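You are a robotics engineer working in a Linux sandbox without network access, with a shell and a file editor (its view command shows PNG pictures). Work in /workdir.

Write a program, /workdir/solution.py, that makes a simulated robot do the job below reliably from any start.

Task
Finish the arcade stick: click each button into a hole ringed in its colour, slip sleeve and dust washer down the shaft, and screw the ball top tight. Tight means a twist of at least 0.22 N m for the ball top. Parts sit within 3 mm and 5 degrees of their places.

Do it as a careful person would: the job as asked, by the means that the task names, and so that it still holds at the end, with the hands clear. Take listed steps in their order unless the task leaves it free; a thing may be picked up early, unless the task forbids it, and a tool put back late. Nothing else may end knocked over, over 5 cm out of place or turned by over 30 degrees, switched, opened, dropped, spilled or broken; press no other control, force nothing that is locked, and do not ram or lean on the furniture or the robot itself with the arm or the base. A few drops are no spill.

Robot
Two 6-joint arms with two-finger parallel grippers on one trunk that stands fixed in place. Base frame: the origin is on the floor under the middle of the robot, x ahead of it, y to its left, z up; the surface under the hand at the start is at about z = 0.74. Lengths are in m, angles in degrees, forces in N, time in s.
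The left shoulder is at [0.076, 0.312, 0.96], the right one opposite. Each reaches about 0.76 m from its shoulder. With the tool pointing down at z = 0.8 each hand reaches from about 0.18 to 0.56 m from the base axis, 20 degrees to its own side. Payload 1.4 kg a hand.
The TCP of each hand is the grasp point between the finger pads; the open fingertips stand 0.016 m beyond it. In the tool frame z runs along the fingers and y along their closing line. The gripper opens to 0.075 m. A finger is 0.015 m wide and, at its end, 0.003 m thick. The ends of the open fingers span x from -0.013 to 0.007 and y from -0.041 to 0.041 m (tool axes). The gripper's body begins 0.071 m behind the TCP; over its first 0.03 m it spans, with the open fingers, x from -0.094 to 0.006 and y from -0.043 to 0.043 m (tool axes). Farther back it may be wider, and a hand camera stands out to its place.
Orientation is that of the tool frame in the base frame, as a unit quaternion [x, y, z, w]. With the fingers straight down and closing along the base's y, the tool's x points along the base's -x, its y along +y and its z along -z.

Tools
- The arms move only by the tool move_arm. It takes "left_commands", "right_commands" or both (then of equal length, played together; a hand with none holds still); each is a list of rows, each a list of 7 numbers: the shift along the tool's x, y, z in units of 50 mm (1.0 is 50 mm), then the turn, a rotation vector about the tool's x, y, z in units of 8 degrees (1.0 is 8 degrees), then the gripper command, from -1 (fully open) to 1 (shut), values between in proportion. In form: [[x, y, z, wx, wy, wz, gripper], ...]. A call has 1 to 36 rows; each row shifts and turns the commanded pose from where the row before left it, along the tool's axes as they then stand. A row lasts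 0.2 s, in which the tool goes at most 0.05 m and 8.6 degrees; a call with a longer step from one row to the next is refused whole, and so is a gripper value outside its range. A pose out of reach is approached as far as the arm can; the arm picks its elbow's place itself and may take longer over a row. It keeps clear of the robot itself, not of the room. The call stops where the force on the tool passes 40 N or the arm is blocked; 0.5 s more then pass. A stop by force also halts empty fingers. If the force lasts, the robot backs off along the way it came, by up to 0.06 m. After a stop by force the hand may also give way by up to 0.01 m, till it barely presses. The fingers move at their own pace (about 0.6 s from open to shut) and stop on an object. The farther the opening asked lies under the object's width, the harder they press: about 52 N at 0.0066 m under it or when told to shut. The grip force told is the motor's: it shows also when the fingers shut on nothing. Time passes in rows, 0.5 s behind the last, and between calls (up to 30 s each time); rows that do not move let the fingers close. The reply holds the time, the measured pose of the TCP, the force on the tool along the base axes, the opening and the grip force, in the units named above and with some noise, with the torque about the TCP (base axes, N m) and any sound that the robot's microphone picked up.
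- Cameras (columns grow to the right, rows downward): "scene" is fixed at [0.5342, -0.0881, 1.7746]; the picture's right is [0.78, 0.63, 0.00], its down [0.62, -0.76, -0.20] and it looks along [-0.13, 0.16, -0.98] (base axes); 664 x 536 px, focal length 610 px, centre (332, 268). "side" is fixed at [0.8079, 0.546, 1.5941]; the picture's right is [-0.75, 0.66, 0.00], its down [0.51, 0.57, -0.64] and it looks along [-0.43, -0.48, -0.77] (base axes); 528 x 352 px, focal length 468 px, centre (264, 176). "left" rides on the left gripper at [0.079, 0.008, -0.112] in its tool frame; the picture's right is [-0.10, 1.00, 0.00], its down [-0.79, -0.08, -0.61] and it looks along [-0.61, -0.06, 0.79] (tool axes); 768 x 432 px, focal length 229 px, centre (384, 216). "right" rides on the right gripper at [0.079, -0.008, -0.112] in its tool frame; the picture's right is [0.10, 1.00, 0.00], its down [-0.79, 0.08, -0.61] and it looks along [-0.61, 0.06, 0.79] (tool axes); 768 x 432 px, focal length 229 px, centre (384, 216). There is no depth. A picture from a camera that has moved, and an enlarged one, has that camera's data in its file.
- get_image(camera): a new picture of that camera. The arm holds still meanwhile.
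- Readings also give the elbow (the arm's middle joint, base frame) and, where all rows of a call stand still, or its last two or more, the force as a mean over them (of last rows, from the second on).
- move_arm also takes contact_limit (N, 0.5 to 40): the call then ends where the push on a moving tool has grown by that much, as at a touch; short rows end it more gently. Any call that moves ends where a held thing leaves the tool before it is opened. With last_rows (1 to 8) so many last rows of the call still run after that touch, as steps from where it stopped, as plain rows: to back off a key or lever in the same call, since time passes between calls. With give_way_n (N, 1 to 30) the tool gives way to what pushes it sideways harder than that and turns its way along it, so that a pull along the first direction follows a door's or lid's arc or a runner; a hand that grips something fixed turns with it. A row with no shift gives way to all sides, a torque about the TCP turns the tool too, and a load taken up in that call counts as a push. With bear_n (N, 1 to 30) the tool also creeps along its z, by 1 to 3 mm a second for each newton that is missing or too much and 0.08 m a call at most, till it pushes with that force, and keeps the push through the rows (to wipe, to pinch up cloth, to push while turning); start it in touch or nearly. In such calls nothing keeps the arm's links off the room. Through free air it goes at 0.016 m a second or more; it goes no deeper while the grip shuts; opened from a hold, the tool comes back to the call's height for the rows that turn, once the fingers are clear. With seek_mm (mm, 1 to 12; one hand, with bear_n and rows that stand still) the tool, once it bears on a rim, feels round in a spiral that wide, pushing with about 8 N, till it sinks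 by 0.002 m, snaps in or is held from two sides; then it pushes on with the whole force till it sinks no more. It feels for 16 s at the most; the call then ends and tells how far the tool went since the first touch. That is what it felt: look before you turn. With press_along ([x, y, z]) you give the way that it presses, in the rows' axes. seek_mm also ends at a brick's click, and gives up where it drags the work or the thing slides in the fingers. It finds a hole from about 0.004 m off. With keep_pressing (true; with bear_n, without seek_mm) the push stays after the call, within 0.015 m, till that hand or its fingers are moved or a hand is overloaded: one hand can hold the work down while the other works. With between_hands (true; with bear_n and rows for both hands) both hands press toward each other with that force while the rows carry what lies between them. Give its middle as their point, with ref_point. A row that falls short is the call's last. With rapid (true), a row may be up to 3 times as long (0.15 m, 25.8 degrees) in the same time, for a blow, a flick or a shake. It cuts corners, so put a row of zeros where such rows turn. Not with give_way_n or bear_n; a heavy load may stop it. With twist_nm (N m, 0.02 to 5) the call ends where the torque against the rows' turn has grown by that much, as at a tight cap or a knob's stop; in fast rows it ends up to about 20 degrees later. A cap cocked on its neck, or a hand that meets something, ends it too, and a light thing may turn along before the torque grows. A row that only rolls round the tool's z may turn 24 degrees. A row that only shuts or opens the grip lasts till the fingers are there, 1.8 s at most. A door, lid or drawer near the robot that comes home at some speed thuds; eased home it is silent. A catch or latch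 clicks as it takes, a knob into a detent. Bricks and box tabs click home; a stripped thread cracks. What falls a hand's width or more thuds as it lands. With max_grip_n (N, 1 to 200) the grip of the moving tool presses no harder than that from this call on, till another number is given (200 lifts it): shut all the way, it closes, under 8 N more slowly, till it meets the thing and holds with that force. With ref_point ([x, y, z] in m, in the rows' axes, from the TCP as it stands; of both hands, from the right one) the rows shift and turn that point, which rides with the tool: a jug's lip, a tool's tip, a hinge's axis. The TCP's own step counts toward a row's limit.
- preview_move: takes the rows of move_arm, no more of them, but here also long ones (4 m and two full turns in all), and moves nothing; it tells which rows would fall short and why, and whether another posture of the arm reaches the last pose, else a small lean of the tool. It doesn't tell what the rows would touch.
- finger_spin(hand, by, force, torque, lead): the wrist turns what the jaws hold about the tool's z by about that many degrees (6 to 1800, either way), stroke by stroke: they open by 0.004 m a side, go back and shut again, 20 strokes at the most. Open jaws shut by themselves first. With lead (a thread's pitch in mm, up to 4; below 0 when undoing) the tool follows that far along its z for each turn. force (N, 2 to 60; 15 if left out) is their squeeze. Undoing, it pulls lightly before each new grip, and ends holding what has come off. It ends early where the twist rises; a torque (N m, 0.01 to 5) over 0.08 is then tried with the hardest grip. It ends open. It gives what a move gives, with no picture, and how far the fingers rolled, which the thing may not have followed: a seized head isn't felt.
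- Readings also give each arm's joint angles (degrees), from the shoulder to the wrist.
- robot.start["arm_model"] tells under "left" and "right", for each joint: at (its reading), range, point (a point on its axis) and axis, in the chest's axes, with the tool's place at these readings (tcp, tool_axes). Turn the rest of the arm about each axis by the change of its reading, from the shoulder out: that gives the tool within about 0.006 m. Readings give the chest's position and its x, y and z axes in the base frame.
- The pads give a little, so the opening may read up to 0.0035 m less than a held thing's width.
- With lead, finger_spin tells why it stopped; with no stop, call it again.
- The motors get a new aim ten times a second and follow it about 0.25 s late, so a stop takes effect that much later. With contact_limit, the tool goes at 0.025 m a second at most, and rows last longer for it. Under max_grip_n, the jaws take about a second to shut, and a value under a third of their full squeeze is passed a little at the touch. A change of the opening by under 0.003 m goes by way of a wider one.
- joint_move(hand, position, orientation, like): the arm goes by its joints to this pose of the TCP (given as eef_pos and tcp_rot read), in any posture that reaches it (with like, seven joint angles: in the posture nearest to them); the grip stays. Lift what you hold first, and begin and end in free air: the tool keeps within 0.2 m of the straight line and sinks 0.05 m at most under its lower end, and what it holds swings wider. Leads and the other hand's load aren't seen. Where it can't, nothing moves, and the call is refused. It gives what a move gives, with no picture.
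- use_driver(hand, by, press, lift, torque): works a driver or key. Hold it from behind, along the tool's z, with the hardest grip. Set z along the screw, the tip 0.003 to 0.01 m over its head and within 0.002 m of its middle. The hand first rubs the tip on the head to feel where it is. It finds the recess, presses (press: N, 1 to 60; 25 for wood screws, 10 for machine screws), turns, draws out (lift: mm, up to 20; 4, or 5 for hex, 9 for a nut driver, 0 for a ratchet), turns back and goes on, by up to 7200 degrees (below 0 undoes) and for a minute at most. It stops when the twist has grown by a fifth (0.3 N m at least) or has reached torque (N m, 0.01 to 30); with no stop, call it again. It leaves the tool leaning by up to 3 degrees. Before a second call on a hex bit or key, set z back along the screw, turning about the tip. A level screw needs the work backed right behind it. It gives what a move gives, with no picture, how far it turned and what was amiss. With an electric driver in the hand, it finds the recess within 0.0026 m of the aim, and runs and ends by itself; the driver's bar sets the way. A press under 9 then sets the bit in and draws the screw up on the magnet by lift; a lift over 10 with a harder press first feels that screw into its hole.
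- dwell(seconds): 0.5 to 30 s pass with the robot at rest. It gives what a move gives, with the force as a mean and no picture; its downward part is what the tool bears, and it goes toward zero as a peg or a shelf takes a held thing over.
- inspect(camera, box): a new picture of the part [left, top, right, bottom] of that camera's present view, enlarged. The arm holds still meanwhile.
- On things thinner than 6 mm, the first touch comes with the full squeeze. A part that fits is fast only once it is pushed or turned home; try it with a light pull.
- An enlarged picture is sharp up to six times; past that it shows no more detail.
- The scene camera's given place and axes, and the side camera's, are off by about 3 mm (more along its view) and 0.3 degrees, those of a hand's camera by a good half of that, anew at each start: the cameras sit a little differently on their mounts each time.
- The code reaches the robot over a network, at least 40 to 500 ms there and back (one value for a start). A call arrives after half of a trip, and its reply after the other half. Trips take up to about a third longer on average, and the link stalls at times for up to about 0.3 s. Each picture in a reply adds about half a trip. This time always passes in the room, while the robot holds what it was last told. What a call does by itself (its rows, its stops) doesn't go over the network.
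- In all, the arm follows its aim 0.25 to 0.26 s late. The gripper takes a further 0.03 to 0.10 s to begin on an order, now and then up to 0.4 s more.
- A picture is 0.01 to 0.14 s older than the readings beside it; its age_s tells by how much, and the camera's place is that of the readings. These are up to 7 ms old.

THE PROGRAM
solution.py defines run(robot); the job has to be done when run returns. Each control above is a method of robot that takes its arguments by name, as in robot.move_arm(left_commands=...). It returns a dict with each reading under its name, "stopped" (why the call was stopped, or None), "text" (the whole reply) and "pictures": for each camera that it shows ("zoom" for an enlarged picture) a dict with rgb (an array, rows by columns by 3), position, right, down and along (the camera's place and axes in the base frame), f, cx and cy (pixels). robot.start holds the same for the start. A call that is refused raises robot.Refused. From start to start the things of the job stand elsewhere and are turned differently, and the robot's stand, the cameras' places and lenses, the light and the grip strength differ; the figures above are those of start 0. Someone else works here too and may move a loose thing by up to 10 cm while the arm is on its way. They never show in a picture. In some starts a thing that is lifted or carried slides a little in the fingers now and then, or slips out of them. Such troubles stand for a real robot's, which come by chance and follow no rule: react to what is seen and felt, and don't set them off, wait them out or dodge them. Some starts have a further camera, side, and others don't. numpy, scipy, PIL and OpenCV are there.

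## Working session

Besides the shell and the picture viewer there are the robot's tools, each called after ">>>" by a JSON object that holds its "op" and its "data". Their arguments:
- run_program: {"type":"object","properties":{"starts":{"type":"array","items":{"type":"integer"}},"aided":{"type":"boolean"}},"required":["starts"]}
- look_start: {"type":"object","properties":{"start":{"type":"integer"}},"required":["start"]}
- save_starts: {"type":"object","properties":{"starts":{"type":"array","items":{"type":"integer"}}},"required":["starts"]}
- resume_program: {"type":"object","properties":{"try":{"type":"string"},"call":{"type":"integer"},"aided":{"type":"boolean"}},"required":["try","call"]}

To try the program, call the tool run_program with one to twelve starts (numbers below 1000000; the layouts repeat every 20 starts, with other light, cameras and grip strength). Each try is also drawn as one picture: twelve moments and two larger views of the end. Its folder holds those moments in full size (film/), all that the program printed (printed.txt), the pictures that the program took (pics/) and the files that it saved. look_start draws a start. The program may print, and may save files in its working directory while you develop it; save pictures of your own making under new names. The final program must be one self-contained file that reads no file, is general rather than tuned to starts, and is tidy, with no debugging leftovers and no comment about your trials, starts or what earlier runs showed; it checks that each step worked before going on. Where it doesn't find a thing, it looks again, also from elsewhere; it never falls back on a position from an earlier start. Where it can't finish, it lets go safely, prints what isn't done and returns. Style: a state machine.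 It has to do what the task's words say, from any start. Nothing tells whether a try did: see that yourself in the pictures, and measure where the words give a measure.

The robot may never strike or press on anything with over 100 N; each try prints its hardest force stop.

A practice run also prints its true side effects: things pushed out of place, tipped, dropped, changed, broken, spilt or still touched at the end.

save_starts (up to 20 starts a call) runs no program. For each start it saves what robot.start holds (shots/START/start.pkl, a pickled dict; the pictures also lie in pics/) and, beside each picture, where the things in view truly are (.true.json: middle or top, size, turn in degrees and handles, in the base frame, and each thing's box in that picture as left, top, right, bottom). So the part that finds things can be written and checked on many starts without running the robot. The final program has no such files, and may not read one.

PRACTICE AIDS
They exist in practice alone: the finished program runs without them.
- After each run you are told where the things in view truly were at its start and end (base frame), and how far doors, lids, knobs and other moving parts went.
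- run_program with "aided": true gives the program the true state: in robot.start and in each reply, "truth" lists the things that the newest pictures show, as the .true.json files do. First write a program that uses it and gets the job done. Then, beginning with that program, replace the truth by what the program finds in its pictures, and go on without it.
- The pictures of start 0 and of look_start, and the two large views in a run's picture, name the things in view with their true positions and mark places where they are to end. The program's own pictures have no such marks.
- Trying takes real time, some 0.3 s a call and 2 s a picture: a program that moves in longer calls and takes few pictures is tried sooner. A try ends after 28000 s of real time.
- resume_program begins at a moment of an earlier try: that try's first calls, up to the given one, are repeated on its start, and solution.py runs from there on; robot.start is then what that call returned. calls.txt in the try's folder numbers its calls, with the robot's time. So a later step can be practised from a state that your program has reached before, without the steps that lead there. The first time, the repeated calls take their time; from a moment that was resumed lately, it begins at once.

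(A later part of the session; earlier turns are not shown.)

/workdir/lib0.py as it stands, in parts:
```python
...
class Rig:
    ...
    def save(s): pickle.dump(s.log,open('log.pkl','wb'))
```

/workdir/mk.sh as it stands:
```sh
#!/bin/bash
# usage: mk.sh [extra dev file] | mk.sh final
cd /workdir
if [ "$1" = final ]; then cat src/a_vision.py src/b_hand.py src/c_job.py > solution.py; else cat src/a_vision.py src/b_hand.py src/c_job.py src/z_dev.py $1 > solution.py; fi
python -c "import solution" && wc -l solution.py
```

>>> {"op": "run_program", "data": {"starts": [1000,1001,1002,1003,1004,1005,1006,1007,1016,1017,1018,1019]}}

```text
start 1000: the program ran to its end; ended at 591 s after 594 calls; force stops 0; side effects: none; picture: runs/024_start1000/film.png
truly, at the start (base frame, m): arcade stick case middle [0.486, 0.047, 0.79], turned -88.0 degrees; shaft sleeve middle [0.557, 0.254, 0.761], turned 92.0 degrees; dust washer middle [0.543, 0.303, 0.76], turned 92.0 degrees; red arcade button middle [0.491, -0.143, 0.762], turned 92.0 degrees; green arcade button middle [0.413, 0.234, 0.762], turned 92.0 degrees; yellow arcade button middle [0.429, -0.21, 0.762], turned 92.0 degrees; blue arcade button middle [0.475, 0.3, 0.762], turned 92.0 degrees; blue arcade button middle [0.427, -0.146, 0.762], turned 92.0 degrees; red arcade button middle [0.411, 0.298, 0.762], turned 92.0 degrees; green arcade button middle [0.477, 0.236, 0.762], turned 92.0 degrees; yellow arcade button middle [0.493, -0.207, 0.762], turned 92.0 degrees; white arcade button middle [0.553, -0.141, 0.762], turned 92.0 degrees; white arcade button middle [0.555, -0.205, 0.762], turned 92.0 degrees; ball top middle [0.528, 0.223, 0.764], turned 92.0 degrees; kit board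 middle [0.486, 0.047, 0.751], turned -88.0 degrees
truly, at the end (base frame, m): arcade stick case middle [0.486, 0.047, 0.79], turned -88.0 degrees; shaft sleeve middle [0.478, 0.132, 0.811], turned 61.0 degrees; dust washer middle [0.479, 0.132, 0.799], turned 70.0 degrees; red arcade button middle [0.461, -0.022, 0.792], turned 106.0 degrees; green arcade button middle [0.444, 0.058, 0.792], turned 70.0 degrees; yellow arcade button middle [0.456, -0.062, 0.792], turned 109.0 degrees; blue arcade button middle [0.459, 0.018, 0.792], turned 67.0 degrees; blue arcade button middle [0.507, -0.02, 0.792], turned 102.0 degrees; red arcade button middle [0.49, 0.06, 0.792], turned 63.0 degrees; green arcade button middle [0.502, -0.06, 0.792], turned 61.0 degrees; yellow arcade button middle [0.505, 0.02, 0.792], turned 115.0 degrees; white arcade button middle [0.554, 0.002, 0.792], turned 104.0 degrees; white arcade button middle [0.556, -0.042, 0.792], turned 107.0 degrees; ball top middle [0.477, 0.132, 0.84], turned 128.0 degrees
Setback in carry: the blue button has slipped out of the fingers
The arcade stick is finished.

start 1001: the program ran to its end; ended at 627 s after 532 calls; force stops 0; side effects: none; picture: runs/024_start1001/film.png
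truly, at the start (base frame, m): arcade stick case middle [0.455, 0.077, 0.79], turned -88.0 degrees; shaft sleeve middle [0.527, 0.284, 0.761], turned 92.0 degrees; dust washer middle [0.514, 0.333, 0.76], turned 92.0 degrees; red arcade button middle [0.458, -0.113, 0.762], turned 92.0 degrees; green arcade button middle [0.384, 0.266, 0.762], turned 92.0 degrees; yellow arcade button middle [0.396, -0.178, 0.762], turned 92.0 degrees; blue arcade button middle [0.446, 0.331, 0.762], turned 92.0 degrees; blue arcade button middle [0.394, -0.114, 0.762], turned 92.0 degrees; red arcade button middle [0.382, 0.33, 0.762], turned 92.0 degrees; green arcade button middle [0.448, 0.267, 0.762], turned 92.0 degrees; yellow arcade button middle [0.46, -0.177, 0.762], turned 92.0 degrees; white arcade button middle [0.52, -0.111, 0.762], turned 92.0 degrees; white arcade button middle [0.522, -0.175, 0.762], turned 92.0 degrees; ball top middle [0.498, 0.254, 0.764], turned 92.0 degrees; kit board middle [0.455, 0.077, 0.751], turned -88.0 degrees
truly, at the end (base frame, m): arcade stick case middle [0.455, 0.078, 0.79], turned -88.0 degrees; shaft sleeve middle [0.447, 0.162, 0.811], turned 63.0 degrees; dust washer middle [0.447, 0.162, 0.799], turned 67.0 degrees; red arcade button middle [0.429, 0.009, 0.792], turned 105.0 degrees; green arcade button middle [0.412, 0.089, 0.792], turned 66.0 degrees; yellow arcade button middle [0.424, -0.031, 0.792], turned 108.0 degrees; blue arcade button middle [0.427, 0.049, 0.792], turned 52.0 degrees; blue arcade button middle [0.475, 0.01, 0.792], turned 99.0 degrees; red arcade button middle [0.458, 0.09, 0.792], turned 57.0 degrees; green arcade button middle [0.47, -0.03, 0.792], turned 58.0 degrees; yellow arcade button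 middle [0.473, 0.05, 0.792], turned 115.0 degrees; white arcade button middle [0.522, 0.032, 0.792], turned 104.0 degrees; white arcade button middle [0.523, -0.012, 0.792], turned 92.0 degrees; ball top middle [0.446, 0.163, 0.84], turned -23.0 degrees
Setback in approach: the white button isn't where it was seen
The arcade stick is finished.

start 1002: the program ran to its end; ended at 645 s after 535 calls; force stops 0; side effects: none; picture: runs/024_start1002/film.png
truly, at the start (base frame, m): arcade stick case middle [0.481, -0.025, 0.79], turned -88.0 degrees; shaft sleeve middle [0.551, 0.183, 0.761], turned 92.0 degrees; dust washer middle [0.537, 0.232, 0.76], turned 92.0 degrees; red arcade button middle [0.487, -0.215, 0.762], turned 92.0 degrees; green arcade button middle [0.408, 0.163, 0.762], turned 92.0 degrees; yellow arcade button middle [0.426, -0.281, 0.762], turned 92.0 degrees; blue arcade button middle [0.469, 0.229, 0.762], turned 92.0 degrees; blue arcade button middle [0.423, -0.217, 0.762], turned 92.0 degrees; red arcade button middle [0.405, 0.226, 0.762], turned 92.0 degrees; green arcade button middle [0.472, 0.165, 0.762], turned 92.0 degrees; yellow arcade button middle [0.49, -0.279, 0.762], turned 92.0 degrees; white arcade button middle [0.549, -0.212, 0.762], turned 92.0 degrees; white arcade button middle [0.552, -0.276, 0.762], turned 92.0 degrees; ball top middle [0.522, 0.152, 0.764], turned 92.0 degrees; kit board middle [0.481, -0.025, 0.751], turned -88.0 degrees
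truly, at the end (base frame, m): arcade stick case middle [0.482, -0.024, 0.79], turned -88.0 degrees; shaft sleeve middle [0.473, 0.06, 0.811], turned 53.0 degrees; dust washer middle [0.473, 0.06, 0.799], turned 70.0 degrees; red arcade button middle [0.456, -0.093, 0.792], turned 108.0 degrees; green arcade button middle [0.498, -0.132, 0.792], turned 61.0 degrees; yellow arcade button middle [0.452, -0.133, 0.792], turned 112.0 degrees; blue arcade button middle [0.455, -0.053, 0.792], turned 59.0 degrees; blue arcade button middle [0.502, -0.091, 0.792], turned 105.0 degrees; red arcade button middle [0.485, -0.012, 0.792], turned 67.0 degrees; green arcade button middle [0.439, -0.014, 0.792], turned 70.0 degrees; yellow arcade button middle [0.501, -0.051, 0.792], turned 38.0 degrees; white arcade button middle [0.549, -0.069, 0.792], turned 107.0 degrees; white arcade button middle [0.551, -0.113, 0.792], turned 110.0 degrees; ball top middle [0.472, 0.061, 0.84], turned 117.0 degrees
Setback in approach: the yellow button isn't where it was seen
The arcade stick is finished.

start 1003: the program ran to its end; ended at 596 s after 561 calls; force stops 0; side effects: none; picture: runs/024_start1003/film.png
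truly, at the start (base frame, m): arcade stick case middle [0.433, 0.048, 0.79], turned -88.0 degrees; shaft sleeve middle [0.504, 0.256, 0.761], turned 92.0 degrees; dust washer middle [0.49, 0.304, 0.76], turned 92.0 degrees; red arcade button middle [0.437, -0.142, 0.762], turned 92.0 degrees; green arcade button middle [0.36, 0.236, 0.762], turned 92.0 degrees; yellow arcade button middle [0.376, -0.208, 0.762], turned 92.0 degrees; blue arcade button middle [0.422, 0.302, 0.762], turned 92.0 degrees; blue arcade button middle [0.373, -0.144, 0.762], turned 92.0 degrees; red arcade button middle [0.358, 0.3, 0.762], turned 92.0 degrees; green arcade button middle [0.424, 0.238, 0.762], turned 92.0 degrees; yellow arcade button middle [0.44, -0.206, 0.762], turned 92.0 degrees; white arcade button middle [0.499, -0.14, 0.762], turned 92.0 degrees; white arcade button middle [0.502, -0.203, 0.762], turned 92.0 degrees; ball top middle [0.475, 0.225, 0.764], turned 92.0 degrees; kit board middle [0.433, 0.048, 0.751], turned -88.0 degrees; red t-shirt middle [0.627, 0.503, 0.809], its own corners (two of the hem, then the upper outer ends) [[0.785, 0.544, 0.798], [0.783, 0.453, 0.8], [0.68, 0.402, 0.809], [0.684, 0.602, 0.808]], the middle of its top edge [0.807, 0.499, 0.785], 28% lying open
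truly, at the end (base frame, m): arcade stick case middle [0.433, 0.049, 0.79], turned -88.0 degrees; shaft sleeve middle [0.424, 0.133, 0.811], turned 67.0 degrees; dust washer middle [0.425, 0.133, 0.799], turned 67.0 degrees; red arcade button middle [0.407, -0.02, 0.792], turned 108.0 degrees; green arcade button middle [0.39, 0.059, 0.792], turned 67.0 degrees; yellow arcade button middle [0.403, -0.06, 0.792], turned 111.0 degrees; blue arcade button middle [0.406, 0.02, 0.792], turned 52.0 degrees; blue arcade button middle [0.453, -0.019, 0.792], turned 101.0 degrees; red arcade button middle [0.436, 0.061, 0.792], turned 59.0 degrees; green arcade button middle [0.448, -0.059, 0.792], turned 58.0 degrees; yellow arcade button middle [0.452, 0.021, 0.792], turned 118.0 degrees; white arcade button middle [0.5, 0.003, 0.792], turned 111.0 degrees; white arcade button middle [0.502, -0.041, 0.792], turned 110.0 degrees; ball top middle [0.423, 0.133, 0.84], turned 127.0 degrees; red t-shirt middle [0.627, 0.503, 0.809], its own corners (two of the hem, then the upper outer ends) [[0.785, 0.544, 0.798], [0.783, 0.453, 0.8], [0.68, 0.402, 0.809], [0.684, 0.602, 0.808]], the middle of its top edge [0.807, 0.499, 0.785], 28% lying open; teal t-shirt middle [0.627, 0.503, 0.789], its own corners (two of the hem, then the upper outer ends) [[0.785, 0.544, 0.786], [0.783, 0.453, 0.787], [0.68, 0.402, 0.788], [0.684, 0.602, 0.788]], the middle of its top edge [0.81, 0.499, 0.781], 29% lying open
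Setback in approach: the white button isn't where it was seen
The arcade stick is finished.

start 1004: the program ran to its end; ended at 532 s after 504 calls; force stops 0; side effects: none; picture: runs/024_start1004/film.png
truly, at the start (base frame, m): arcade stick case middle [0.379, -0.006, 0.79], turned -88.0 degrees; shaft sleeve middle [0.451, 0.202, 0.761], turned 92.0 degrees; dust washer middle [0.437, 0.25, 0.76], turned 92.0 degrees; red arcade button middle [0.383, -0.195, 0.762], turned 92.0 degrees; green arcade button middle [0.307, 0.182, 0.762], turned 92.0 degrees; yellow arcade button middle [0.321, -0.261, 0.762], turned 92.0 degrees; blue arcade button middle [0.369, 0.248, 0.762], turned 92.0 degrees; blue arcade button middle [0.319, -0.197, 0.762], turned 92.0 degrees; red arcade button middle [0.305, 0.246, 0.762], turned 92.0 degrees; green arcade button middle [0.371, 0.184, 0.762], turned 92.0 degrees; yellow arcade button middle [0.385, -0.259, 0.762], turned 92.0 degrees; white arcade button middle [0.445, -0.194, 0.762], turned 92.0 degrees; white arcade button middle [0.447, -0.258, 0.762], turned 92.0 degrees; ball top middle [0.422, 0.171, 0.764], turned 92.0 degrees; kit board middle [0.379, -0.006, 0.751], turned -88.0 degrees
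truly, at the end (base frame, m): arcade stick case middle [0.379, -0.005, 0.79], turned -88.0 degrees; shaft sleeve middle [0.371, 0.08, 0.811], turned 35.0 degrees; dust washer middle [0.371, 0.079, 0.799], turned 65.0 degrees; red arcade button middle [0.353, -0.074, 0.792], turned 113.0 degrees; green arcade button middle [0.337, 0.006, 0.792], turned 71.0 degrees; yellow arcade button middle [0.349, -0.114, 0.792], turned 117.0 degrees; blue arcade button middle [0.352, -0.034, 0.792], turned 53.0 degrees; blue arcade button middle [0.399, -0.072, 0.792], turned 105.0 degrees; red arcade button middle [0.383, 0.007, 0.792], turned 61.0 degrees; green arcade button middle [0.394, -0.112, 0.792], turned 61.0 degrees; yellow arcade button middle [0.398, -0.032, 0.792], turned 124.0 degrees; white arcade button middle [0.447, -0.051, 0.792], turned 110.0 degrees; white arcade button middle [0.448, -0.095, 0.792], turned 114.0 degrees; ball top middle [0.37, 0.08, 0.84], turned 118.0 degrees; red t-shirt middle [0.626, 0.453, 0.809], its own corners (two of the hem, then the upper outer ends) [[0.785, 0.494, 0.798], [0.783, 0.404, 0.8], [0.679, 0.352, 0.809], [0.684, 0.553, 0.808]], the middle of its top edge [0.807, 0.449, 0.785], 28% lying open; teal t-shirt middle [0.627, 0.453, 0.789], its own corners (two of the hem, then the upper outer ends) [[0.785, 0.495, 0.786], [0.783, 0.403, 0.787], [0.679, 0.352, 0.788], [0.684, 0.553, 0.788]], the middle of its top edge [0.81, 0.449, 0.781], 29% lying open
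The arcade stick is finished.

start 1005: the program ran to its end; ended at 706 s after 527 calls; force stops 0; side effects: none; picture: runs/024_start1005/film.png
truly, at the start (base frame, m): arcade stick case middle [0.44, 0.033, 0.79], turned -93.0 degrees; shaft sleeve middle [0.528, 0.234, 0.761], turned 87.0 degrees; dust washer middle [0.519, 0.284, 0.76], turned 87.0 degrees; red arcade button middle [0.429, -0.156, 0.762], turned 87.0 degrees; green arcade button middle [0.384, 0.226, 0.762], turned 87.0 degrees; yellow arcade button middle [0.362, -0.217, 0.762], turned 87.0 degrees; blue arcade button middle [0.451, 0.287, 0.762], turned 87.0 degrees; blue arcade button middle [0.365, -0.153, 0.762], turned 87.0 degrees; red arcade button middle [0.387, 0.29, 0.762], turned 87.0 degrees; green arcade button middle [0.447, 0.223, 0.762], turned 87.0 degrees; yellow arcade button middle [0.425, -0.22, 0.762], turned 87.0 degrees; white arcade button middle [0.491, -0.159, 0.762], turned 87.0 degrees; white arcade button middle [0.487, -0.223, 0.762], turned 87.0 degrees; ball top middle [0.497, 0.206, 0.764], turned 87.0 degrees; kit board middle [0.44, 0.033, 0.751], turned -93.0 degrees
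truly, at the end (base frame, m): arcade stick case middle [0.44, 0.034, 0.79], turned -93.0 degrees; shaft sleeve middle [0.439, 0.119, 0.811], turned 57.0 degrees; dust washer middle [0.439, 0.119, 0.799], turned 63.0 degrees; red arcade button middle [0.409, -0.032, 0.792], turned 103.0 degrees; green arcade button middle [0.399, 0.048, 0.792], turned 63.0 degrees; yellow arcade button middle [0.401, -0.072, 0.792], turned 106.0 degrees; blue arcade button middle [0.411, 0.008, 0.792], turned 50.0 degrees; blue arcade button middle [0.455, -0.035, 0.792], turned 96.0 degrees; red arcade button middle [0.445, 0.046, 0.792], turned 55.0 degrees; green arcade button middle [0.447, -0.074, 0.792], turned 54.0 degrees; yellow arcade button middle [0.457, 0.005, 0.792], turned 114.0 degrees; white arcade button middle [0.504, -0.017, 0.792], turned 101.0 degrees; white arcade button middle [0.502, -0.061, 0.792], turned 106.0 degrees; ball top middle [0.439, 0.119, 0.84], turned 123.0 degrees
The arcade stick is finished.

start 1006: the program ran to its end; ended at 682 s after 499 calls; force stops 0; side effects: none; picture: runs/024_start1006/film.png
truly, at the start (base frame, m): arcade stick case middle [0.373, 0.005, 0.79], turned -90.0 degrees; shaft sleeve middle [0.449, 0.211, 0.761], turned 90.0 degrees; dust washer middle [0.437, 0.26, 0.76], turned 90.0 degrees; red arcade button middle [0.372, -0.185, 0.762], turned 90.0 degrees; green arcade button middle [0.306, 0.195, 0.762], turned 90.0 degrees; yellow arcade button middle [0.309, -0.249, 0.762], turned 90.0 degrees; blue arcade button middle [0.369, 0.259, 0.762], turned 90.0 degrees; blue arcade button middle [0.308, -0.185, 0.762], turned 90.0 degrees; red arcade button middle [0.305, 0.259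, 0.762], turned 90.0 degrees; green arcade button middle [0.37, 0.195, 0.762], turned 90.0 degrees; yellow arcade button middle [0.373, -0.249, 0.762], turned 90.0 degrees; white arcade button middle [0.434, -0.184, 0.762], turned 90.0 degrees; white arcade button middle [0.435, -0.248, 0.762], turned 90.0 degrees; ball top middle [0.42, 0.181, 0.764], turned 90.0 degrees; kit board middle [0.373, 0.005, 0.751], turned -90.0 degrees
truly, at the end (base frame, m): arcade stick case middle [0.373, 0.006, 0.79], turned -90.0 degrees; shaft sleeve middle [0.366, 0.091, 0.811], turned 46.0 degrees; dust washer middle [0.367, 0.091, 0.799], turned 60.0 degrees; red arcade button middle [0.345, -0.062, 0.792], turned 109.0 degrees; green arcade button middle [0.331, 0.018, 0.792], turned 66.0 degrees; yellow arcade button middle [0.34, -0.102, 0.792], turned 114.0 degrees; blue arcade button middle [0.345, -0.022, 0.792], turned 49.0 degrees; blue arcade button middle [0.391, -0.062, 0.792], turned 101.0 degrees; red arcade button middle [0.377, 0.018, 0.792], turned 57.0 degrees; green arcade button middle [0.386, -0.102, 0.792], turned 57.0 degrees; yellow arcade button middle [0.391, -0.022, 0.792], turned 120.0 degrees; white arcade button middle [0.439, -0.041, 0.792], turned 108.0 degrees; white arcade button middle [0.439, -0.085, 0.792], turned 111.0 degrees; ball top middle [0.366, 0.091, 0.84], turned 112.0 degrees; red t-shirt middle [0.626, 0.453, 0.809], its own corners (two of the hem, then the upper outer ends) [[0.785, 0.494, 0.798], [0.783, 0.404, 0.8], [0.679, 0.352, 0.809], [0.684, 0.553, 0.808]], the middle of its top edge [0.807, 0.449, 0.785], 28% lying open; teal t-shirt middle [0.627, 0.453, 0.789], its own corners (two of the hem, then the upper outer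 ends) [[0.785, 0.495, 0.786], [0.783, 0.403, 0.787], [0.679, 0.352, 0.788], [0.684, 0.553, 0.788]], the middle of its top edge [0.81, 0.449, 0.781], 29% lying open
The arcade stick is finished.

start 1007: the program ran to its end; ended at 535 s after 525 calls; force stops 0; side effects: none; picture: runs/024_start1007/film.png
truly, at the start (base frame, m): arcade stick case middle [0.392, -0.012, 0.79], turned -87.0 degrees; shaft sleeve middle [0.461, 0.196, 0.761], turned 93.0 degrees; dust washer middle [0.447, 0.244, 0.76], turned 93.0 degrees; red arcade button middle [0.399, -0.202, 0.762], turned 93.0 degrees; green arcade button middle [0.318, 0.175, 0.762], turned 93.0 degrees; yellow arcade button middle [0.338, -0.269, 0.762], turned 93.0 degrees; blue arcade button middle [0.379, 0.241, 0.762], turned 93.0 degrees; blue arcade button middle [0.335, -0.205, 0.762], turned 93.0 degrees; red arcade button middle [0.315, 0.239, 0.762], turned 93.0 degrees; green arcade button middle [0.382, 0.177, 0.762], turned 93.0 degrees; yellow arcade button middle [0.401, -0.266, 0.762], turned 93.0 degrees; white arcade button middle [0.461, -0.199, 0.762], turned 93.0 degrees; white arcade button middle [0.463, -0.263, 0.762], turned 93.0 degrees; ball top middle [0.432, 0.165, 0.764], turned 93.0 degrees; kit board middle [0.392, -0.012, 0.751], turned -87.0 degrees
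truly, at the end (base frame, m): arcade stick case middle [0.393, -0.012, 0.79], turned -87.0 degrees; shaft sleeve middle [0.383, 0.073, 0.811], turned 55.0 degrees; dust washer middle [0.383, 0.073, 0.799], turned 66.0 degrees; red arcade button middle [0.368, -0.081, 0.792], turned 112.0 degrees; green arcade button middle [0.35, -0.002, 0.792], turned 72.0 degrees; yellow arcade button middle [0.363, -0.121, 0.792], turned 117.0 degrees; blue arcade button middle [0.366, -0.041, 0.792], turned 54.0 degrees; blue arcade button middle [0.414, -0.079, 0.792], turned 105.0 degrees; red arcade button middle [0.396, 0.0, 0.792], turned 62.0 degrees; green arcade button middle [0.409, -0.119, 0.792], turned 62.0 degrees; yellow arcade button middle [0.412, -0.039, 0.792], turned 124.0 degrees; white arcade button middle [0.461, -0.057, 0.792], turned 109.0 degrees; white arcade button middle [0.463, -0.101, 0.792], turned 113.0 degrees; ball top middle [0.383, 0.073, 0.84], turned 118.0 degrees; red t-shirt middle [0.626, 0.453, 0.809], its own corners (two of the hem, then the upper outer ends) [[0.785, 0.494, 0.798], [0.783, 0.404, 0.8], [0.679, 0.352, 0.809], [0.684, 0.553, 0.808]], the middle of its top edge [0.807, 0.449, 0.785], 28% lying open; teal t-shirt middle [0.627, 0.453, 0.789], its own corners (two of the hem, then the upper outer ends) [[0.785, 0.495, 0.786], [0.783, 0.403, 0.787], [0.679, 0.352, 0.788], [0.684, 0.553, 0.788]], the middle of its top edge [0.81, 0.449, 0.781], 29% lying open
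The arcade stick is finished.

start 1016: the program ran to its end; ended at 722 s after 559 calls; force stops 0; side effects: none; picture: runs/024_start1016/film.png
truly, at the start (base frame, m): arcade stick case middle [0.45, 0.06, 0.79], turned -92.0 degrees; shaft sleeve middle [0.535, 0.262, 0.761], turned 88.0 degrees; dust washer middle [0.525, 0.312, 0.76], turned 88.0 degrees; red arcade button middle [0.442, -0.13, 0.762], turned 88.0 degrees; green arcade button middle [0.391, 0.252, 0.762], turned 88.0 degrees; yellow arcade button middle [0.376, -0.192, 0.762], turned 88.0 degrees; blue arcade button middle [0.457, 0.314, 0.762], turned 88.0 degrees; blue arcade button middle [0.378, -0.128, 0.762], turned 88.0 degrees; red arcade button middle [0.393, 0.316, 0.762], turned 88.0 degrees; green arcade button middle [0.455, 0.25, 0.762], turned 88.0 degrees; yellow arcade button middle [0.44, -0.194, 0.762], turned 88.0 degrees; white arcade button middle [0.504, -0.132, 0.762], turned 88.0 degrees; white arcade button middle [0.502, -0.196, 0.762], turned 88.0 degrees; ball top middle [0.504, 0.233, 0.764], turned 88.0 degrees; kit board middle [0.45, 0.06, 0.751], turned -92.0 degrees
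truly, at the end (base frame, m): arcade stick case middle [0.45, 0.06, 0.79], turned -92.0 degrees; shaft sleeve middle [0.448, 0.145, 0.811], turned 59.0 degrees; dust washer middle [0.448, 0.145, 0.799], turned 64.0 degrees; red arcade button middle [0.42, -0.007, 0.792], turned 103.0 degrees; green arcade button middle [0.409, 0.074, 0.792], turned 64.0 degrees; yellow arcade button middle [0.413, -0.046, 0.792], turned 105.0 degrees; blue arcade button middle [0.422, 0.033, 0.792], turned 50.0 degrees; blue arcade button middle [0.466, -0.008, 0.792], turned 96.0 degrees; red arcade button middle [0.455, 0.072, 0.792], turned 55.0 degrees; green arcade button middle [0.459, -0.048, 0.792], turned 54.0 degrees; yellow arcade button middle [0.468, 0.032, 0.792], turned 112.0 degrees; white arcade button middle [0.515, 0.01, 0.792], turned 101.0 degrees; white arcade button middle [0.514, -0.034, 0.792], turned 106.0 degrees; ball top middle [0.447, 0.146, 0.84], turned -26.0 degrees
The arcade stick is finished.

start 1017: the program ran to its end; ended at 566 s after 520 calls; force stops 0; side effects: none; picture: runs/024_start1017/film.png
truly, at the start (base frame, m): arcade stick case middle [0.439, 0.007, 0.79], turned -90.0 degrees; shaft sleeve middle [0.516, 0.212, 0.761], turned 90.0 degrees; dust washer middle [0.504, 0.261, 0.76], turned 90.0 degrees; red arcade button middle [0.438, -0.183, 0.762], turned 90.0 degrees; green arcade button middle [0.372, 0.197, 0.762], turned 90.0 degrees; yellow arcade button middle [0.375, -0.247, 0.762], turned 90.0 degrees; blue arcade button middle [0.436, 0.261, 0.762], turned 90.0 degrees; blue arcade button middle [0.374, -0.183, 0.762], turned 90.0 degrees; red arcade button middle [0.372, 0.261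, 0.762], turned 90.0 degrees; green arcade button middle [0.436, 0.197, 0.762], turned 90.0 degrees; yellow arcade button middle [0.439, -0.247, 0.762], turned 90.0 degrees; white arcade button middle [0.5, -0.183, 0.762], turned 90.0 degrees; white arcade button middle [0.501, -0.247, 0.762], turned 90.0 degrees; ball top middle [0.486, 0.182, 0.764], turned 90.0 degrees; frame bar middle [0.52, 0.669, 0.749], turned -180.0 degrees; red t-shirt middle [0.627, 0.453, 0.809], its own corners (two of the hem, then the upper outer ends) [[0.785, 0.494, 0.798], [0.783, 0.403, 0.8], [0.68, 0.352, 0.809], [0.684, 0.552, 0.808]], the middle of its top edge [0.807, 0.449, 0.785], 28% lying open
truly, at the end (base frame, m): arcade stick case middle [0.439, 0.007, 0.79], turned -90.0 degrees; shaft sleeve middle [0.434, 0.093, 0.811], turned 54.0 degrees; dust washer middle [0.434, 0.093, 0.799], turned 65.0 degrees; red arcade button middle [0.412, -0.061, 0.792], turned 108.0 degrees; green arcade button middle [0.397, 0.019, 0.792], turned 68.0 degrees; yellow arcade button middle [0.406, -0.101, 0.792], turned 111.0 degrees; blue arcade button middle [0.412, -0.021, 0.792], turned 53.0 degrees; blue arcade button middle [0.458, -0.061, 0.792], turned 101.0 degrees; red arcade button middle [0.443, 0.019, 0.792], turned 61.0 degrees; green arcade button middle [0.452, -0.101, 0.792], turned 58.0 degrees; yellow arcade button middle [0.458, -0.021, 0.792], turned 116.0 degrees; white arcade button middle [0.506, -0.04, 0.792], turned 106.0 degrees; white arcade button middle [0.506, -0.084, 0.792], turned 107.0 degrees; ball top middle [0.433, 0.092, 0.84], turned -45.0 degrees; red t-shirt middle [0.627, 0.453, 0.809], its own corners (two of the hem, then the upper outer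 ends) [[0.785, 0.494, 0.798], [0.783, 0.403, 0.8], [0.68, 0.352, 0.809], [0.684, 0.552, 0.808]], the middle of its top edge [0.807, 0.449, 0.785], 28% lying open; teal t-shirt middle [0.627, 0.453, 0.789], its own corners (two of the hem, then the upper outer ends) [[0.785, 0.494, 0.786], [0.783, 0.403, 0.787], [0.68, 0.352, 0.788], [0.684, 0.552, 0.788]], the middle of its top edge [0.81, 0.449, 0.781], 29% lying open
The arcade stick is finished.

start 1018: the program ran to its end; ended at 565 s after 542 calls; force stops 0; side effects: none; picture: runs/024_start1018/film.png
truly, at the start (base frame, m): arcade stick case middle [0.369, -0.02, 0.79], turned -89.0 degrees; shaft sleeve middle [0.443, 0.186, 0.761], turned 91.0 degrees; dust washer middle [0.43, 0.235, 0.76], turned 91.0 degrees; red arcade button middle [0.37, -0.21, 0.762], turned 91.0 degrees; green arcade button middle [0.299, 0.168, 0.762], turned 91.0 degrees; yellow arcade button middle [0.307, -0.276, 0.762], turned 91.0 degrees; blue arcade button middle [0.362, 0.233, 0.762], turned 91.0 degrees; blue arcade button middle [0.306, -0.212, 0.762], turned 91.0 degrees; red arcade button middle [0.298, 0.232, 0.762], turned 91.0 degrees; green arcade button middle [0.363, 0.17, 0.762], turned 91.0 degrees; yellow arcade button middle [0.371, -0.274, 0.762], turned 91.0 degrees; white arcade button middle [0.432, -0.209, 0.762], turned 91.0 degrees; white arcade button middle [0.433, -0.273, 0.762], turned 91.0 degrees; ball top middle [0.414, 0.155, 0.764], turned 91.0 degrees; kit board middle [0.369, -0.02, 0.751], turned -89.0 degrees
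truly, at the end (base frame, m): arcade stick case middle [0.369, -0.02, 0.79], turned -89.0 degrees; shaft sleeve middle [0.361, 0.065, 0.811], turned 32.0 degrees; dust washer middle [0.362, 0.065, 0.799], turned 62.0 degrees; red arcade button middle [0.342, -0.088, 0.792], turned 113.0 degrees; green arcade button middle [0.383, -0.127, 0.792], turned 56.0 degrees; yellow arcade button middle [0.337, -0.128, 0.792], turned 118.0 degrees; blue arcade button middle [0.341, -0.048, 0.792], turned 53.0 degrees; blue arcade button middle [0.388, -0.087, 0.792], turned 105.0 degrees; red arcade button middle [0.372, -0.007, 0.792], turned 62.0 degrees; green arcade button middle [0.326, -0.008, 0.792], turned 66.0 degrees; yellow arcade button middle [0.387, -0.047, 0.792], turned 125.0 degrees; white arcade button middle [0.436, -0.066, 0.792], turned 109.0 degrees; white arcade button middle [0.436, -0.11, 0.792], turned 114.0 degrees; ball top middle [0.361, 0.065, 0.84], turned -50.0 degrees; red t-shirt middle [0.626, 0.453, 0.809], its own corners (two of the hem, then the upper outer ends) [[0.785, 0.494, 0.798], [0.783, 0.404, 0.8], [0.679, 0.352, 0.809], [0.684, 0.553, 0.808]], the middle of its top edge [0.807, 0.449, 0.785], 28% lying open; teal t-shirt middle [0.627, 0.453, 0.789], its own corners (two of the hem, then the upper outer ends) [[0.785, 0.495, 0.786], [0.783, 0.403, 0.787], [0.679, 0.352, 0.788], [0.684, 0.553, 0.788]], the middle of its top edge [0.81, 0.449, 0.781], 29% lying open
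The arcade stick is finished.

start 1019: the program ran to its end; ended at 549 s after 500 calls; force stops 0; side effects: none; picture: runs/024_start1019/film.png
truly, at the start (base frame, m): arcade stick case middle [0.412, 0.06, 0.79], turned -93.0 degrees; shaft sleeve middle [0.5, 0.261, 0.761], turned 87.0 degrees; dust washer middle [0.49, 0.31, 0.76], turned 87.0 degrees; red arcade button middle [0.401, -0.13, 0.762], turned 87.0 degrees; green arcade button middle [0.355, 0.253, 0.762], turned 87.0 degrees; yellow arcade button middle [0.333, -0.191, 0.762], turned 87.0 degrees; blue arcade button middle [0.423, 0.314, 0.762], turned 87.0 degrees; blue arcade button middle [0.337, -0.127, 0.762], turned 87.0 degrees; red arcade button middle [0.359, 0.317, 0.762], turned 87.0 degrees; green arcade button middle [0.419, 0.25, 0.762], turned 87.0 degrees; yellow arcade button middle [0.397, -0.194, 0.762], turned 87.0 degrees; white arcade button middle [0.462, -0.133, 0.762], turned 87.0 degrees; white arcade button middle [0.459, -0.197, 0.762], turned 87.0 degrees; ball top middle [0.469, 0.232, 0.764], turned 87.0 degrees; kit board middle [0.412, 0.06, 0.751], turned -93.0 degrees; red t-shirt middle [0.626, 0.503, 0.809], its own corners (two of the hem, then the upper outer ends) [[0.785, 0.544, 0.798], [0.783, 0.454, 0.8], [0.679, 0.402, 0.809], [0.684, 0.603, 0.808]], the middle of its top edge [0.807, 0.499, 0.785], 28% lying open
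truly, at the end (base frame, m): arcade stick case middle [0.412, 0.06, 0.79], turned -93.0 degrees; shaft sleeve middle [0.411, 0.145, 0.811], turned 57.0 degrees; dust washer middle [0.411, 0.145, 0.799], turned 61.0 degrees; red arcade button middle [0.381, -0.006, 0.792], turned 103.0 degrees; green arcade button middle [0.371, 0.074, 0.792], turned 60.0 degrees; yellow arcade button middle [0.373, -0.046, 0.792], turned 105.0 degrees; blue arcade button middle [0.383, 0.034, 0.792], turned 45.0 degrees; blue arcade button middle [0.427, -0.009, 0.792], turned 94.0 degrees; red arcade button middle [0.417, 0.072, 0.792], turned 51.0 degrees; green arcade button middle [0.419, -0.048, 0.792], turned 52.0 degrees; yellow arcade button middle [0.429, 0.031, 0.792], turned 112.0 degrees; white arcade button middle [0.475, 0.009, 0.792], turned 101.0 degrees; white arcade button middle [0.473, -0.035, 0.792], turned 106.0 degrees; ball top middle [0.41, 0.145, 0.84], turned -38.0 degrees; red t-shirt middle [0.626, 0.503, 0.809], its own corners (two of the hem, then the upper outer ends) [[0.785, 0.544, 0.798], [0.783, 0.454, 0.8], [0.679, 0.402, 0.809], [0.684, 0.603, 0.808]], the middle of its top edge [0.807, 0.499, 0.785], 28% lying open; teal t-shirt middle [0.626, 0.503, 0.789], its own corners (two of the hem, then the upper outer ends) [[0.785, 0.545, 0.786], [0.783, 0.453, 0.787], [0.679, 0.402, 0.788], [0.684, 0.603, 0.788]], the middle of its top edge [0.81, 0.499, 0.781], 29% lying open
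The arcade stick is finished.
```

```bash
cd /workdir && md5sum solution.py && head -c 600 runs/024_start1000/calls.txt; echo; grep -n -i -E "left the|leaves|slip|thud|scene" runs/024_start1000/calls.txt | cut -c1-200 | head; ls runs/024_start1000/pics | grep -E "scene|side" | grep png; cat runs/024_start1000/printed.txt | head
```

```text
ccfe6a747116c9d811309685be0dc0fc  solution.py
1 2.5 s move_arm
2 3.9 s move_arm
3 4.0 s get_image
4 4.2 s inspect
5 4.4 s inspect
6 4.5 s inspect
7 6.8 s move_arm
8 6.9 s get_image
9 7.7 s move_arm
10 7.7 s inspect
11 8.9 s move_arm
12 9.0 s inspect
13 12.0 s move_arm
14 12.1 s get_image
15 13.7 s move_arm
16 13.8 s get_image
17 14.2 s inspect
18 16.3 s move_arm
19 16.3 s inspect
20 18.0 s move_arm
21 20.5 s move_arm
22 20.6 s inspect
23 20.8 s get_image
24 21.8 s move_arm
25 21.9 s get_image
26 22.0 s inspect
27 23.1 s move_arm
28 23.1 s get_image
29 23.9 s move_arm
30 24.0 s get_image
31 24.8 s move_arm
32 24.9 s get_image
33 25.9 s mov
000_scene.png
000_side.png
003_scene.png
336_scene.png
352_scene.png
Setback in carry: the blue button has slipped out of the fingers
The arcade stick is finished.
```

View /workdir/runs/024_start1000/film.png

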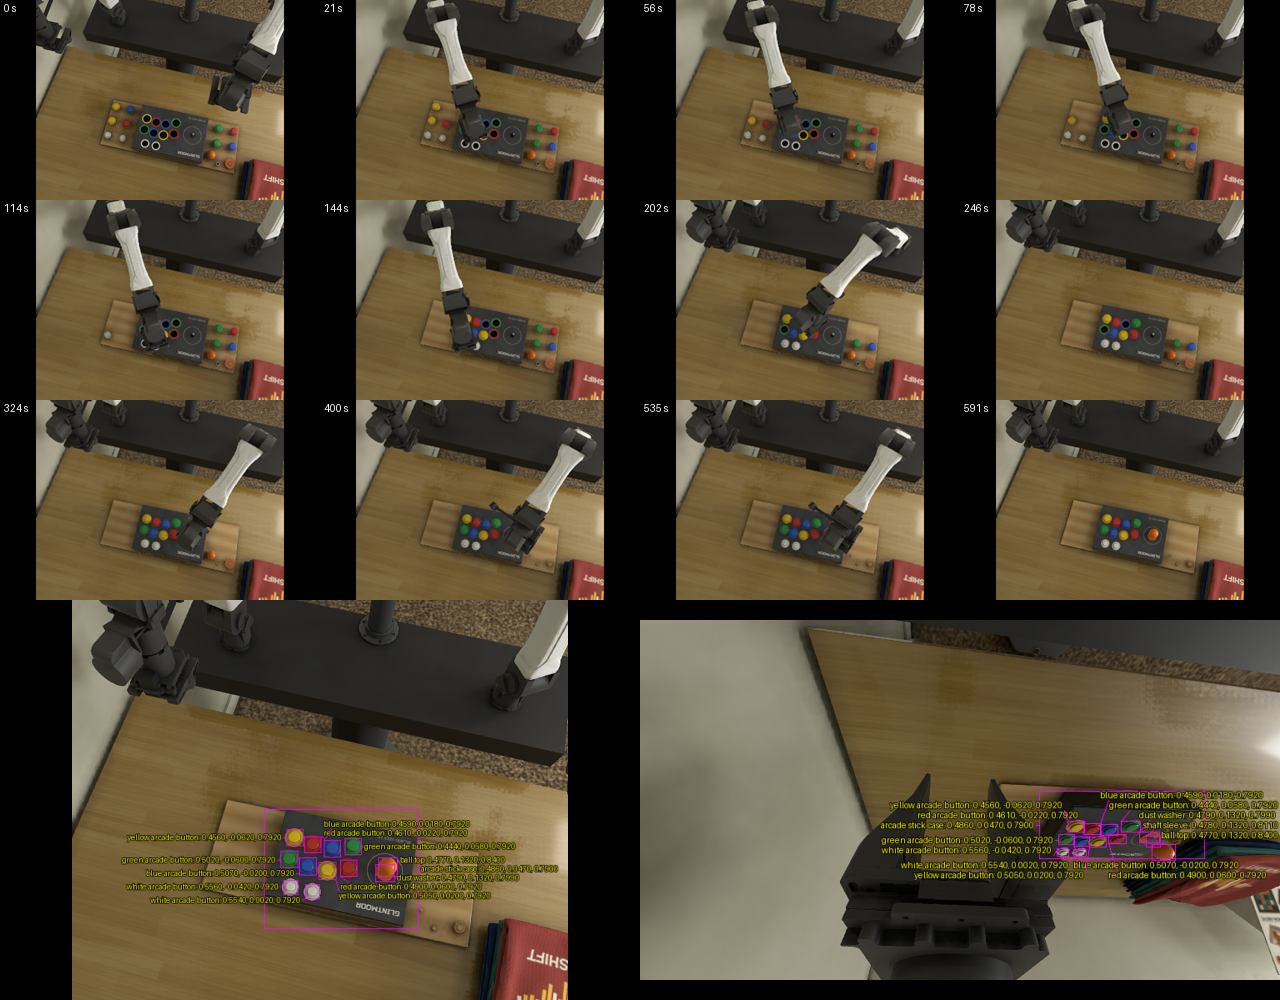

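```bash
cd /workdir && sed -n 322,362p runs/024_start1000/calls.txt | tr '\n' ';'; ls runs/024_start1000/pics | grep png | awk -F_ '$1>=324 && $1<=353' | tr '\n' ' '; python - <<'E'
from PIL import Image
import glob
fs=[f for f in sorted(glob.glob('runs/024_start1000/pics/*.png')) if 326<=int(f.split('/')[-1].split('_')[0])<=339]
print(len(fs))
from PIL import ImageDraw
W=Image.new('RGB',(4*384,((len(fs)+3)//4)*216))
for i,f in enumerate(fs):
    im=Image.open(f).convert('RGB').resize((384,216)); ImageDraw.Draw(im).text((5,5),f.split('/')[-1],fill=(255,255,0)); W.paste(im,(i%4*384,i//4*216))
W.save('v.png')
E
```

```text
322 246.4 s inspect;323 246.5 s inspect;324 250.4 s move_arm;325 250.4 s get_image;326 253.2 s move_arm;327 253.2 s get_image;328 253.4 s inspect;329 255.7 s move_arm;330 255.8 s inspect;331 256.7 s move_arm;332 256.8 s inspect;333 258.5 s move_arm;334 262.8 s move_arm;335 262.9 s inspect;336 263.1 s get_image;337 264.2 s move_arm;338 264.2 s get_image;339 264.3 s inspect;340 265.5 s move_arm;341 265.5 s get_image;342 266.6 s move_arm;343 266.6 s get_image;344 267.6 s move_arm;345 268.8 s move_arm;346 269.8 s move_arm;347 269.8 s get_image;348 270.9 s move_arm;349 272.6 s move_arm;350 273.8 s move_arm;351 273.9 s get_image;352 274.0 s inspect;353 277.5 s move_arm;354 277.6 s get_image;355 278.0 s inspect;356 280.1 s move_arm;357 280.1 s inspect;358 281.1 s move_arm;359 281.1 s inspect;360 282.8 s move_arm;361 287.1 s move_arm;362 287.2 s inspect;325_zoom.png 327_zoom.png 330_zoom.png 336_scene.png 337_zoom.png 338_zoom.png 339_zoom.png 341_left.png 343_left.png 344_zoom.png 345_zoom.png 346_zoom.png 347_zoom.png 352_scene.png 353_zoom.png 6
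```

View /workdir/v.png

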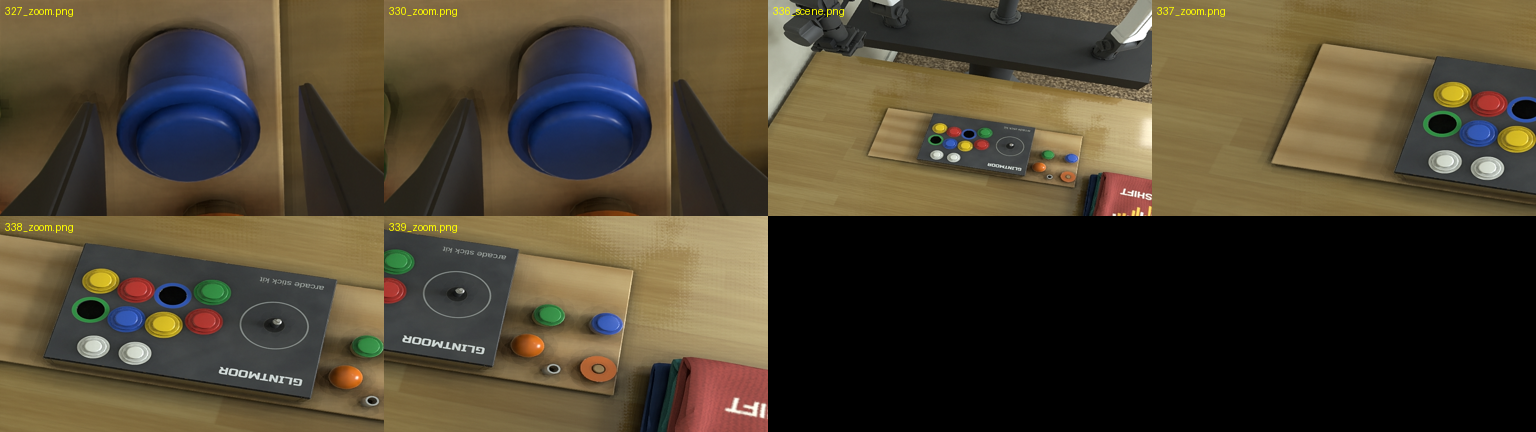

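```bash
cd /workdir && sed -n 306,321p runs/024_start1000/calls.txt | tr '\n' ';'; ls runs/024_start1000; ls runs/024_start1000/pics | grep -E "^33[0-6]"; cat runs/024_start1000/pics/330_zoom.json | head -c 600
```

```text
306 233.0 s inspect;307 233.2 s inspect;308 233.2 s inspect;309 237.1 s move_arm;310 237.2 s get_image;311 239.3 s move_arm;312 239.3 s get_image;313 239.4 s inspect;314 239.7 s inspect;315 239.9 s inspect;316 240.1 s inspect;317 241.2 s move_arm;318 242.4 s move_arm;319 246.0 s move_arm;320 246.0 s get_image;321 246.3 s inspect;calls.txt
film
film.png
pics
printed.txt
solution.py
330_zoom.json
330_zoom.png
336_scene.json
336_scene.png
{"position": [0.3738, 0.3022, 0.8675], "right": [0.0734, 0.9965, 0.0398], "down": [0.6549, -0.0783, 0.7517], "along": [0.7522, -0.0291, -0.6583], "f": 1231.4, "cx": 381.3, "cy": 355.6, "age_s": 0.039}
```

```bash
cd /workdir && sed -n 286,306p runs/024_start1000/calls.txt | tr '\n' ';'
```

```text
286 214.1 s move_arm;287 215.9 s move_arm;288 217.1 s move_arm;289 217.1 s get_image;290 217.2 s inspect;291 220.2 s move_arm;292 220.2 s get_image;293 220.3 s inspect;294 222.5 s move_arm;295 222.5 s inspect;296 223.4 s move_arm;297 223.5 s inspect;298 224.4 s move_arm;299 224.5 s inspect;300 225.6 s move_arm;301 227.9 s move_arm;302 228.9 s move_arm;303 229.9 s move_arm;304 232.6 s move_arm;305 232.7 s get_image;306 233.0 s inspect;
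```

```bash
cd /workdir && cat > solution.py <<'E'
def run(robot):
    print(robot.start["text"])
    r = robot.get_image(camera="left")
    for o in r.get("truth") or []:
        if "blue" in o["name"]: print(o)
E
```

```text
(no output)
```

>>> {"op": "resume_program", "data": {"try": "024_start1000", "call": 301, "aided": true}}

```text
start 1000: the program ran to its end; ended at 228 s after 1 calls; force stops 0; side effects: none; picture: runs/025_start1000/film.png
truly, at the start (base frame, m): arcade stick case middle [0.486, 0.047, 0.79], turned -88.0 degrees; shaft sleeve middle [0.557, 0.254, 0.761], turned 92.0 degrees; dust washer middle [0.543, 0.303, 0.76], turned 92.0 degrees; red arcade button middle [0.491, -0.143, 0.762], turned 92.0 degrees; green arcade button middle [0.413, 0.234, 0.762], turned 92.0 degrees; yellow arcade button middle [0.429, -0.21, 0.762], turned 92.0 degrees; blue arcade button middle [0.475, 0.3, 0.762], turned 92.0 degrees; blue arcade button middle [0.427, -0.146, 0.762], turned 92.0 degrees; red arcade button middle [0.411, 0.298, 0.762], turned 92.0 degrees; green arcade button middle [0.477, 0.236, 0.762], turned 92.0 degrees; yellow arcade button middle [0.493, -0.207, 0.762], turned 92.0 degrees; white arcade button middle [0.553, -0.141, 0.762], turned 92.0 degrees; white arcade button middle [0.555, -0.205, 0.762], turned 92.0 degrees; ball top middle [0.528, 0.223, 0.764], turned 92.0 degrees; kit board middle [0.486, 0.047, 0.751], turned -88.0 degrees
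truly, at the end (base frame, m): arcade stick case middle [0.486, 0.047, 0.79], turned -88.0 degrees; shaft sleeve middle [0.557, 0.254, 0.761], turned 92.0 degrees; dust washer middle [0.543, 0.303, 0.76], turned 92.0 degrees; red arcade button middle [0.461, -0.022, 0.792], turned 106.0 degrees; green arcade button middle [0.444, 0.057, 0.792], turned 70.0 degrees; yellow arcade button middle [0.456, -0.062, 0.792], turned 109.0 degrees; blue arcade button middle [0.475, 0.299, 0.762], turned 101.0 degrees; blue arcade button middle [0.507, -0.021, 0.792], turned 102.0 degrees; red arcade button middle [0.49, 0.059, 0.792], turned 63.0 degrees; green arcade button middle [0.477, 0.237, 0.762], turned 92.0 degrees; yellow arcade button middle [0.505, 0.019, 0.792], turned 115.0 degrees; white arcade button middle [0.554, 0.001, 0.792], turned 104.0 degrees; white arcade button middle [0.556, -0.043, 0.792], turned 107.0 degrees; ball top middle [0.528, 0.223, 0.764], turned 92.0 degrees; kit board middle [0.486, 0.047, 0.751], turned -88.0 degrees; red t-shirt middle [0.677, 0.503, 0.809], its own corners (two of the hem, then the upper outer ends) [[0.835, 0.544, 0.798], [0.833, 0.453, 0.8], [0.73, 0.402, 0.809], [0.734, 0.602, 0.808]], the middle of its top edge [0.857, 0.499, 0.785], 28% lying open
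time: 227.9
left_eef_pos: [0.4724, 0.2179, 0.87]
left_tcp_rot: [0.075, 0.992, -0.002, 0.098]
left_contact_force: [2.1, -0.6, 0.2]
left_torque: [-0.08, 0.04, -0.03]
left_grip_width: 0.0
left_finger_force: 30.2
left_joint angles: [11.4, 35.1, 0.0, 82.9, 50.7, 91.1, 2.7]
left_elbow: [0.2298, 0.2659, 1.1758]
right_eef_pos: [0.2478, -0.3386, 0.9607]
right_tcp_rot: [0.005, 0.999, 0.012, 0.047]
right_contact_force: [0.1, -0.3, 0.0]
right_torque: [-0.03, -0.02, 0.03]
right_grip_width: 0.0454
right_finger_force: 0.0
right_joint angles: [-11.2, -12.7, 0.0, 119.5, 68.1, 87.7, -10.6]
right_elbow: [0.0232, -0.291, 1.219]
left joints allow a turn about the tool's z of: [120.0, -120.0]
chest position: [-0.0002, -0.0, 0.9599]
chest axes: [[1.0, -0.0001, 0.0], [0.0001, 1.0, -0.0001], [0.0, 0.0001, 1.0]]
stopped in row 9 (left hand): the held thing left the tool; the commanded pose is now the measured one
{'name': 'blue arcade button', 'centre': [0.475, 0.299, 0.762], 'size': [0.033, 0.033, 0.028], 'yaw': 101.0, 'tilt': 0, 'foot_top_z': [0.748, 0.775]}
{'name': 'blue arcade button', 'centre': [0.507, -0.021, 0.792], 'size': [0.033, 0.033, 0.028], 'yaw': 102.0, 'tilt': 0, 'foot_top_z': [0.778, 0.806]}
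```

```bash
cd /workdir && cp final_v1.py solution.py && md5sum solution.py && ls runs | tail -1 && ls runs/025*/pics | head
```

```text
ccfe6a747116c9d811309685be0dc0fc  solution.py
025_start1000
335_left.json
335_left.png
```

```bash
cd /workdir && ./mk.sh
```

```text
1598 solution.py
```

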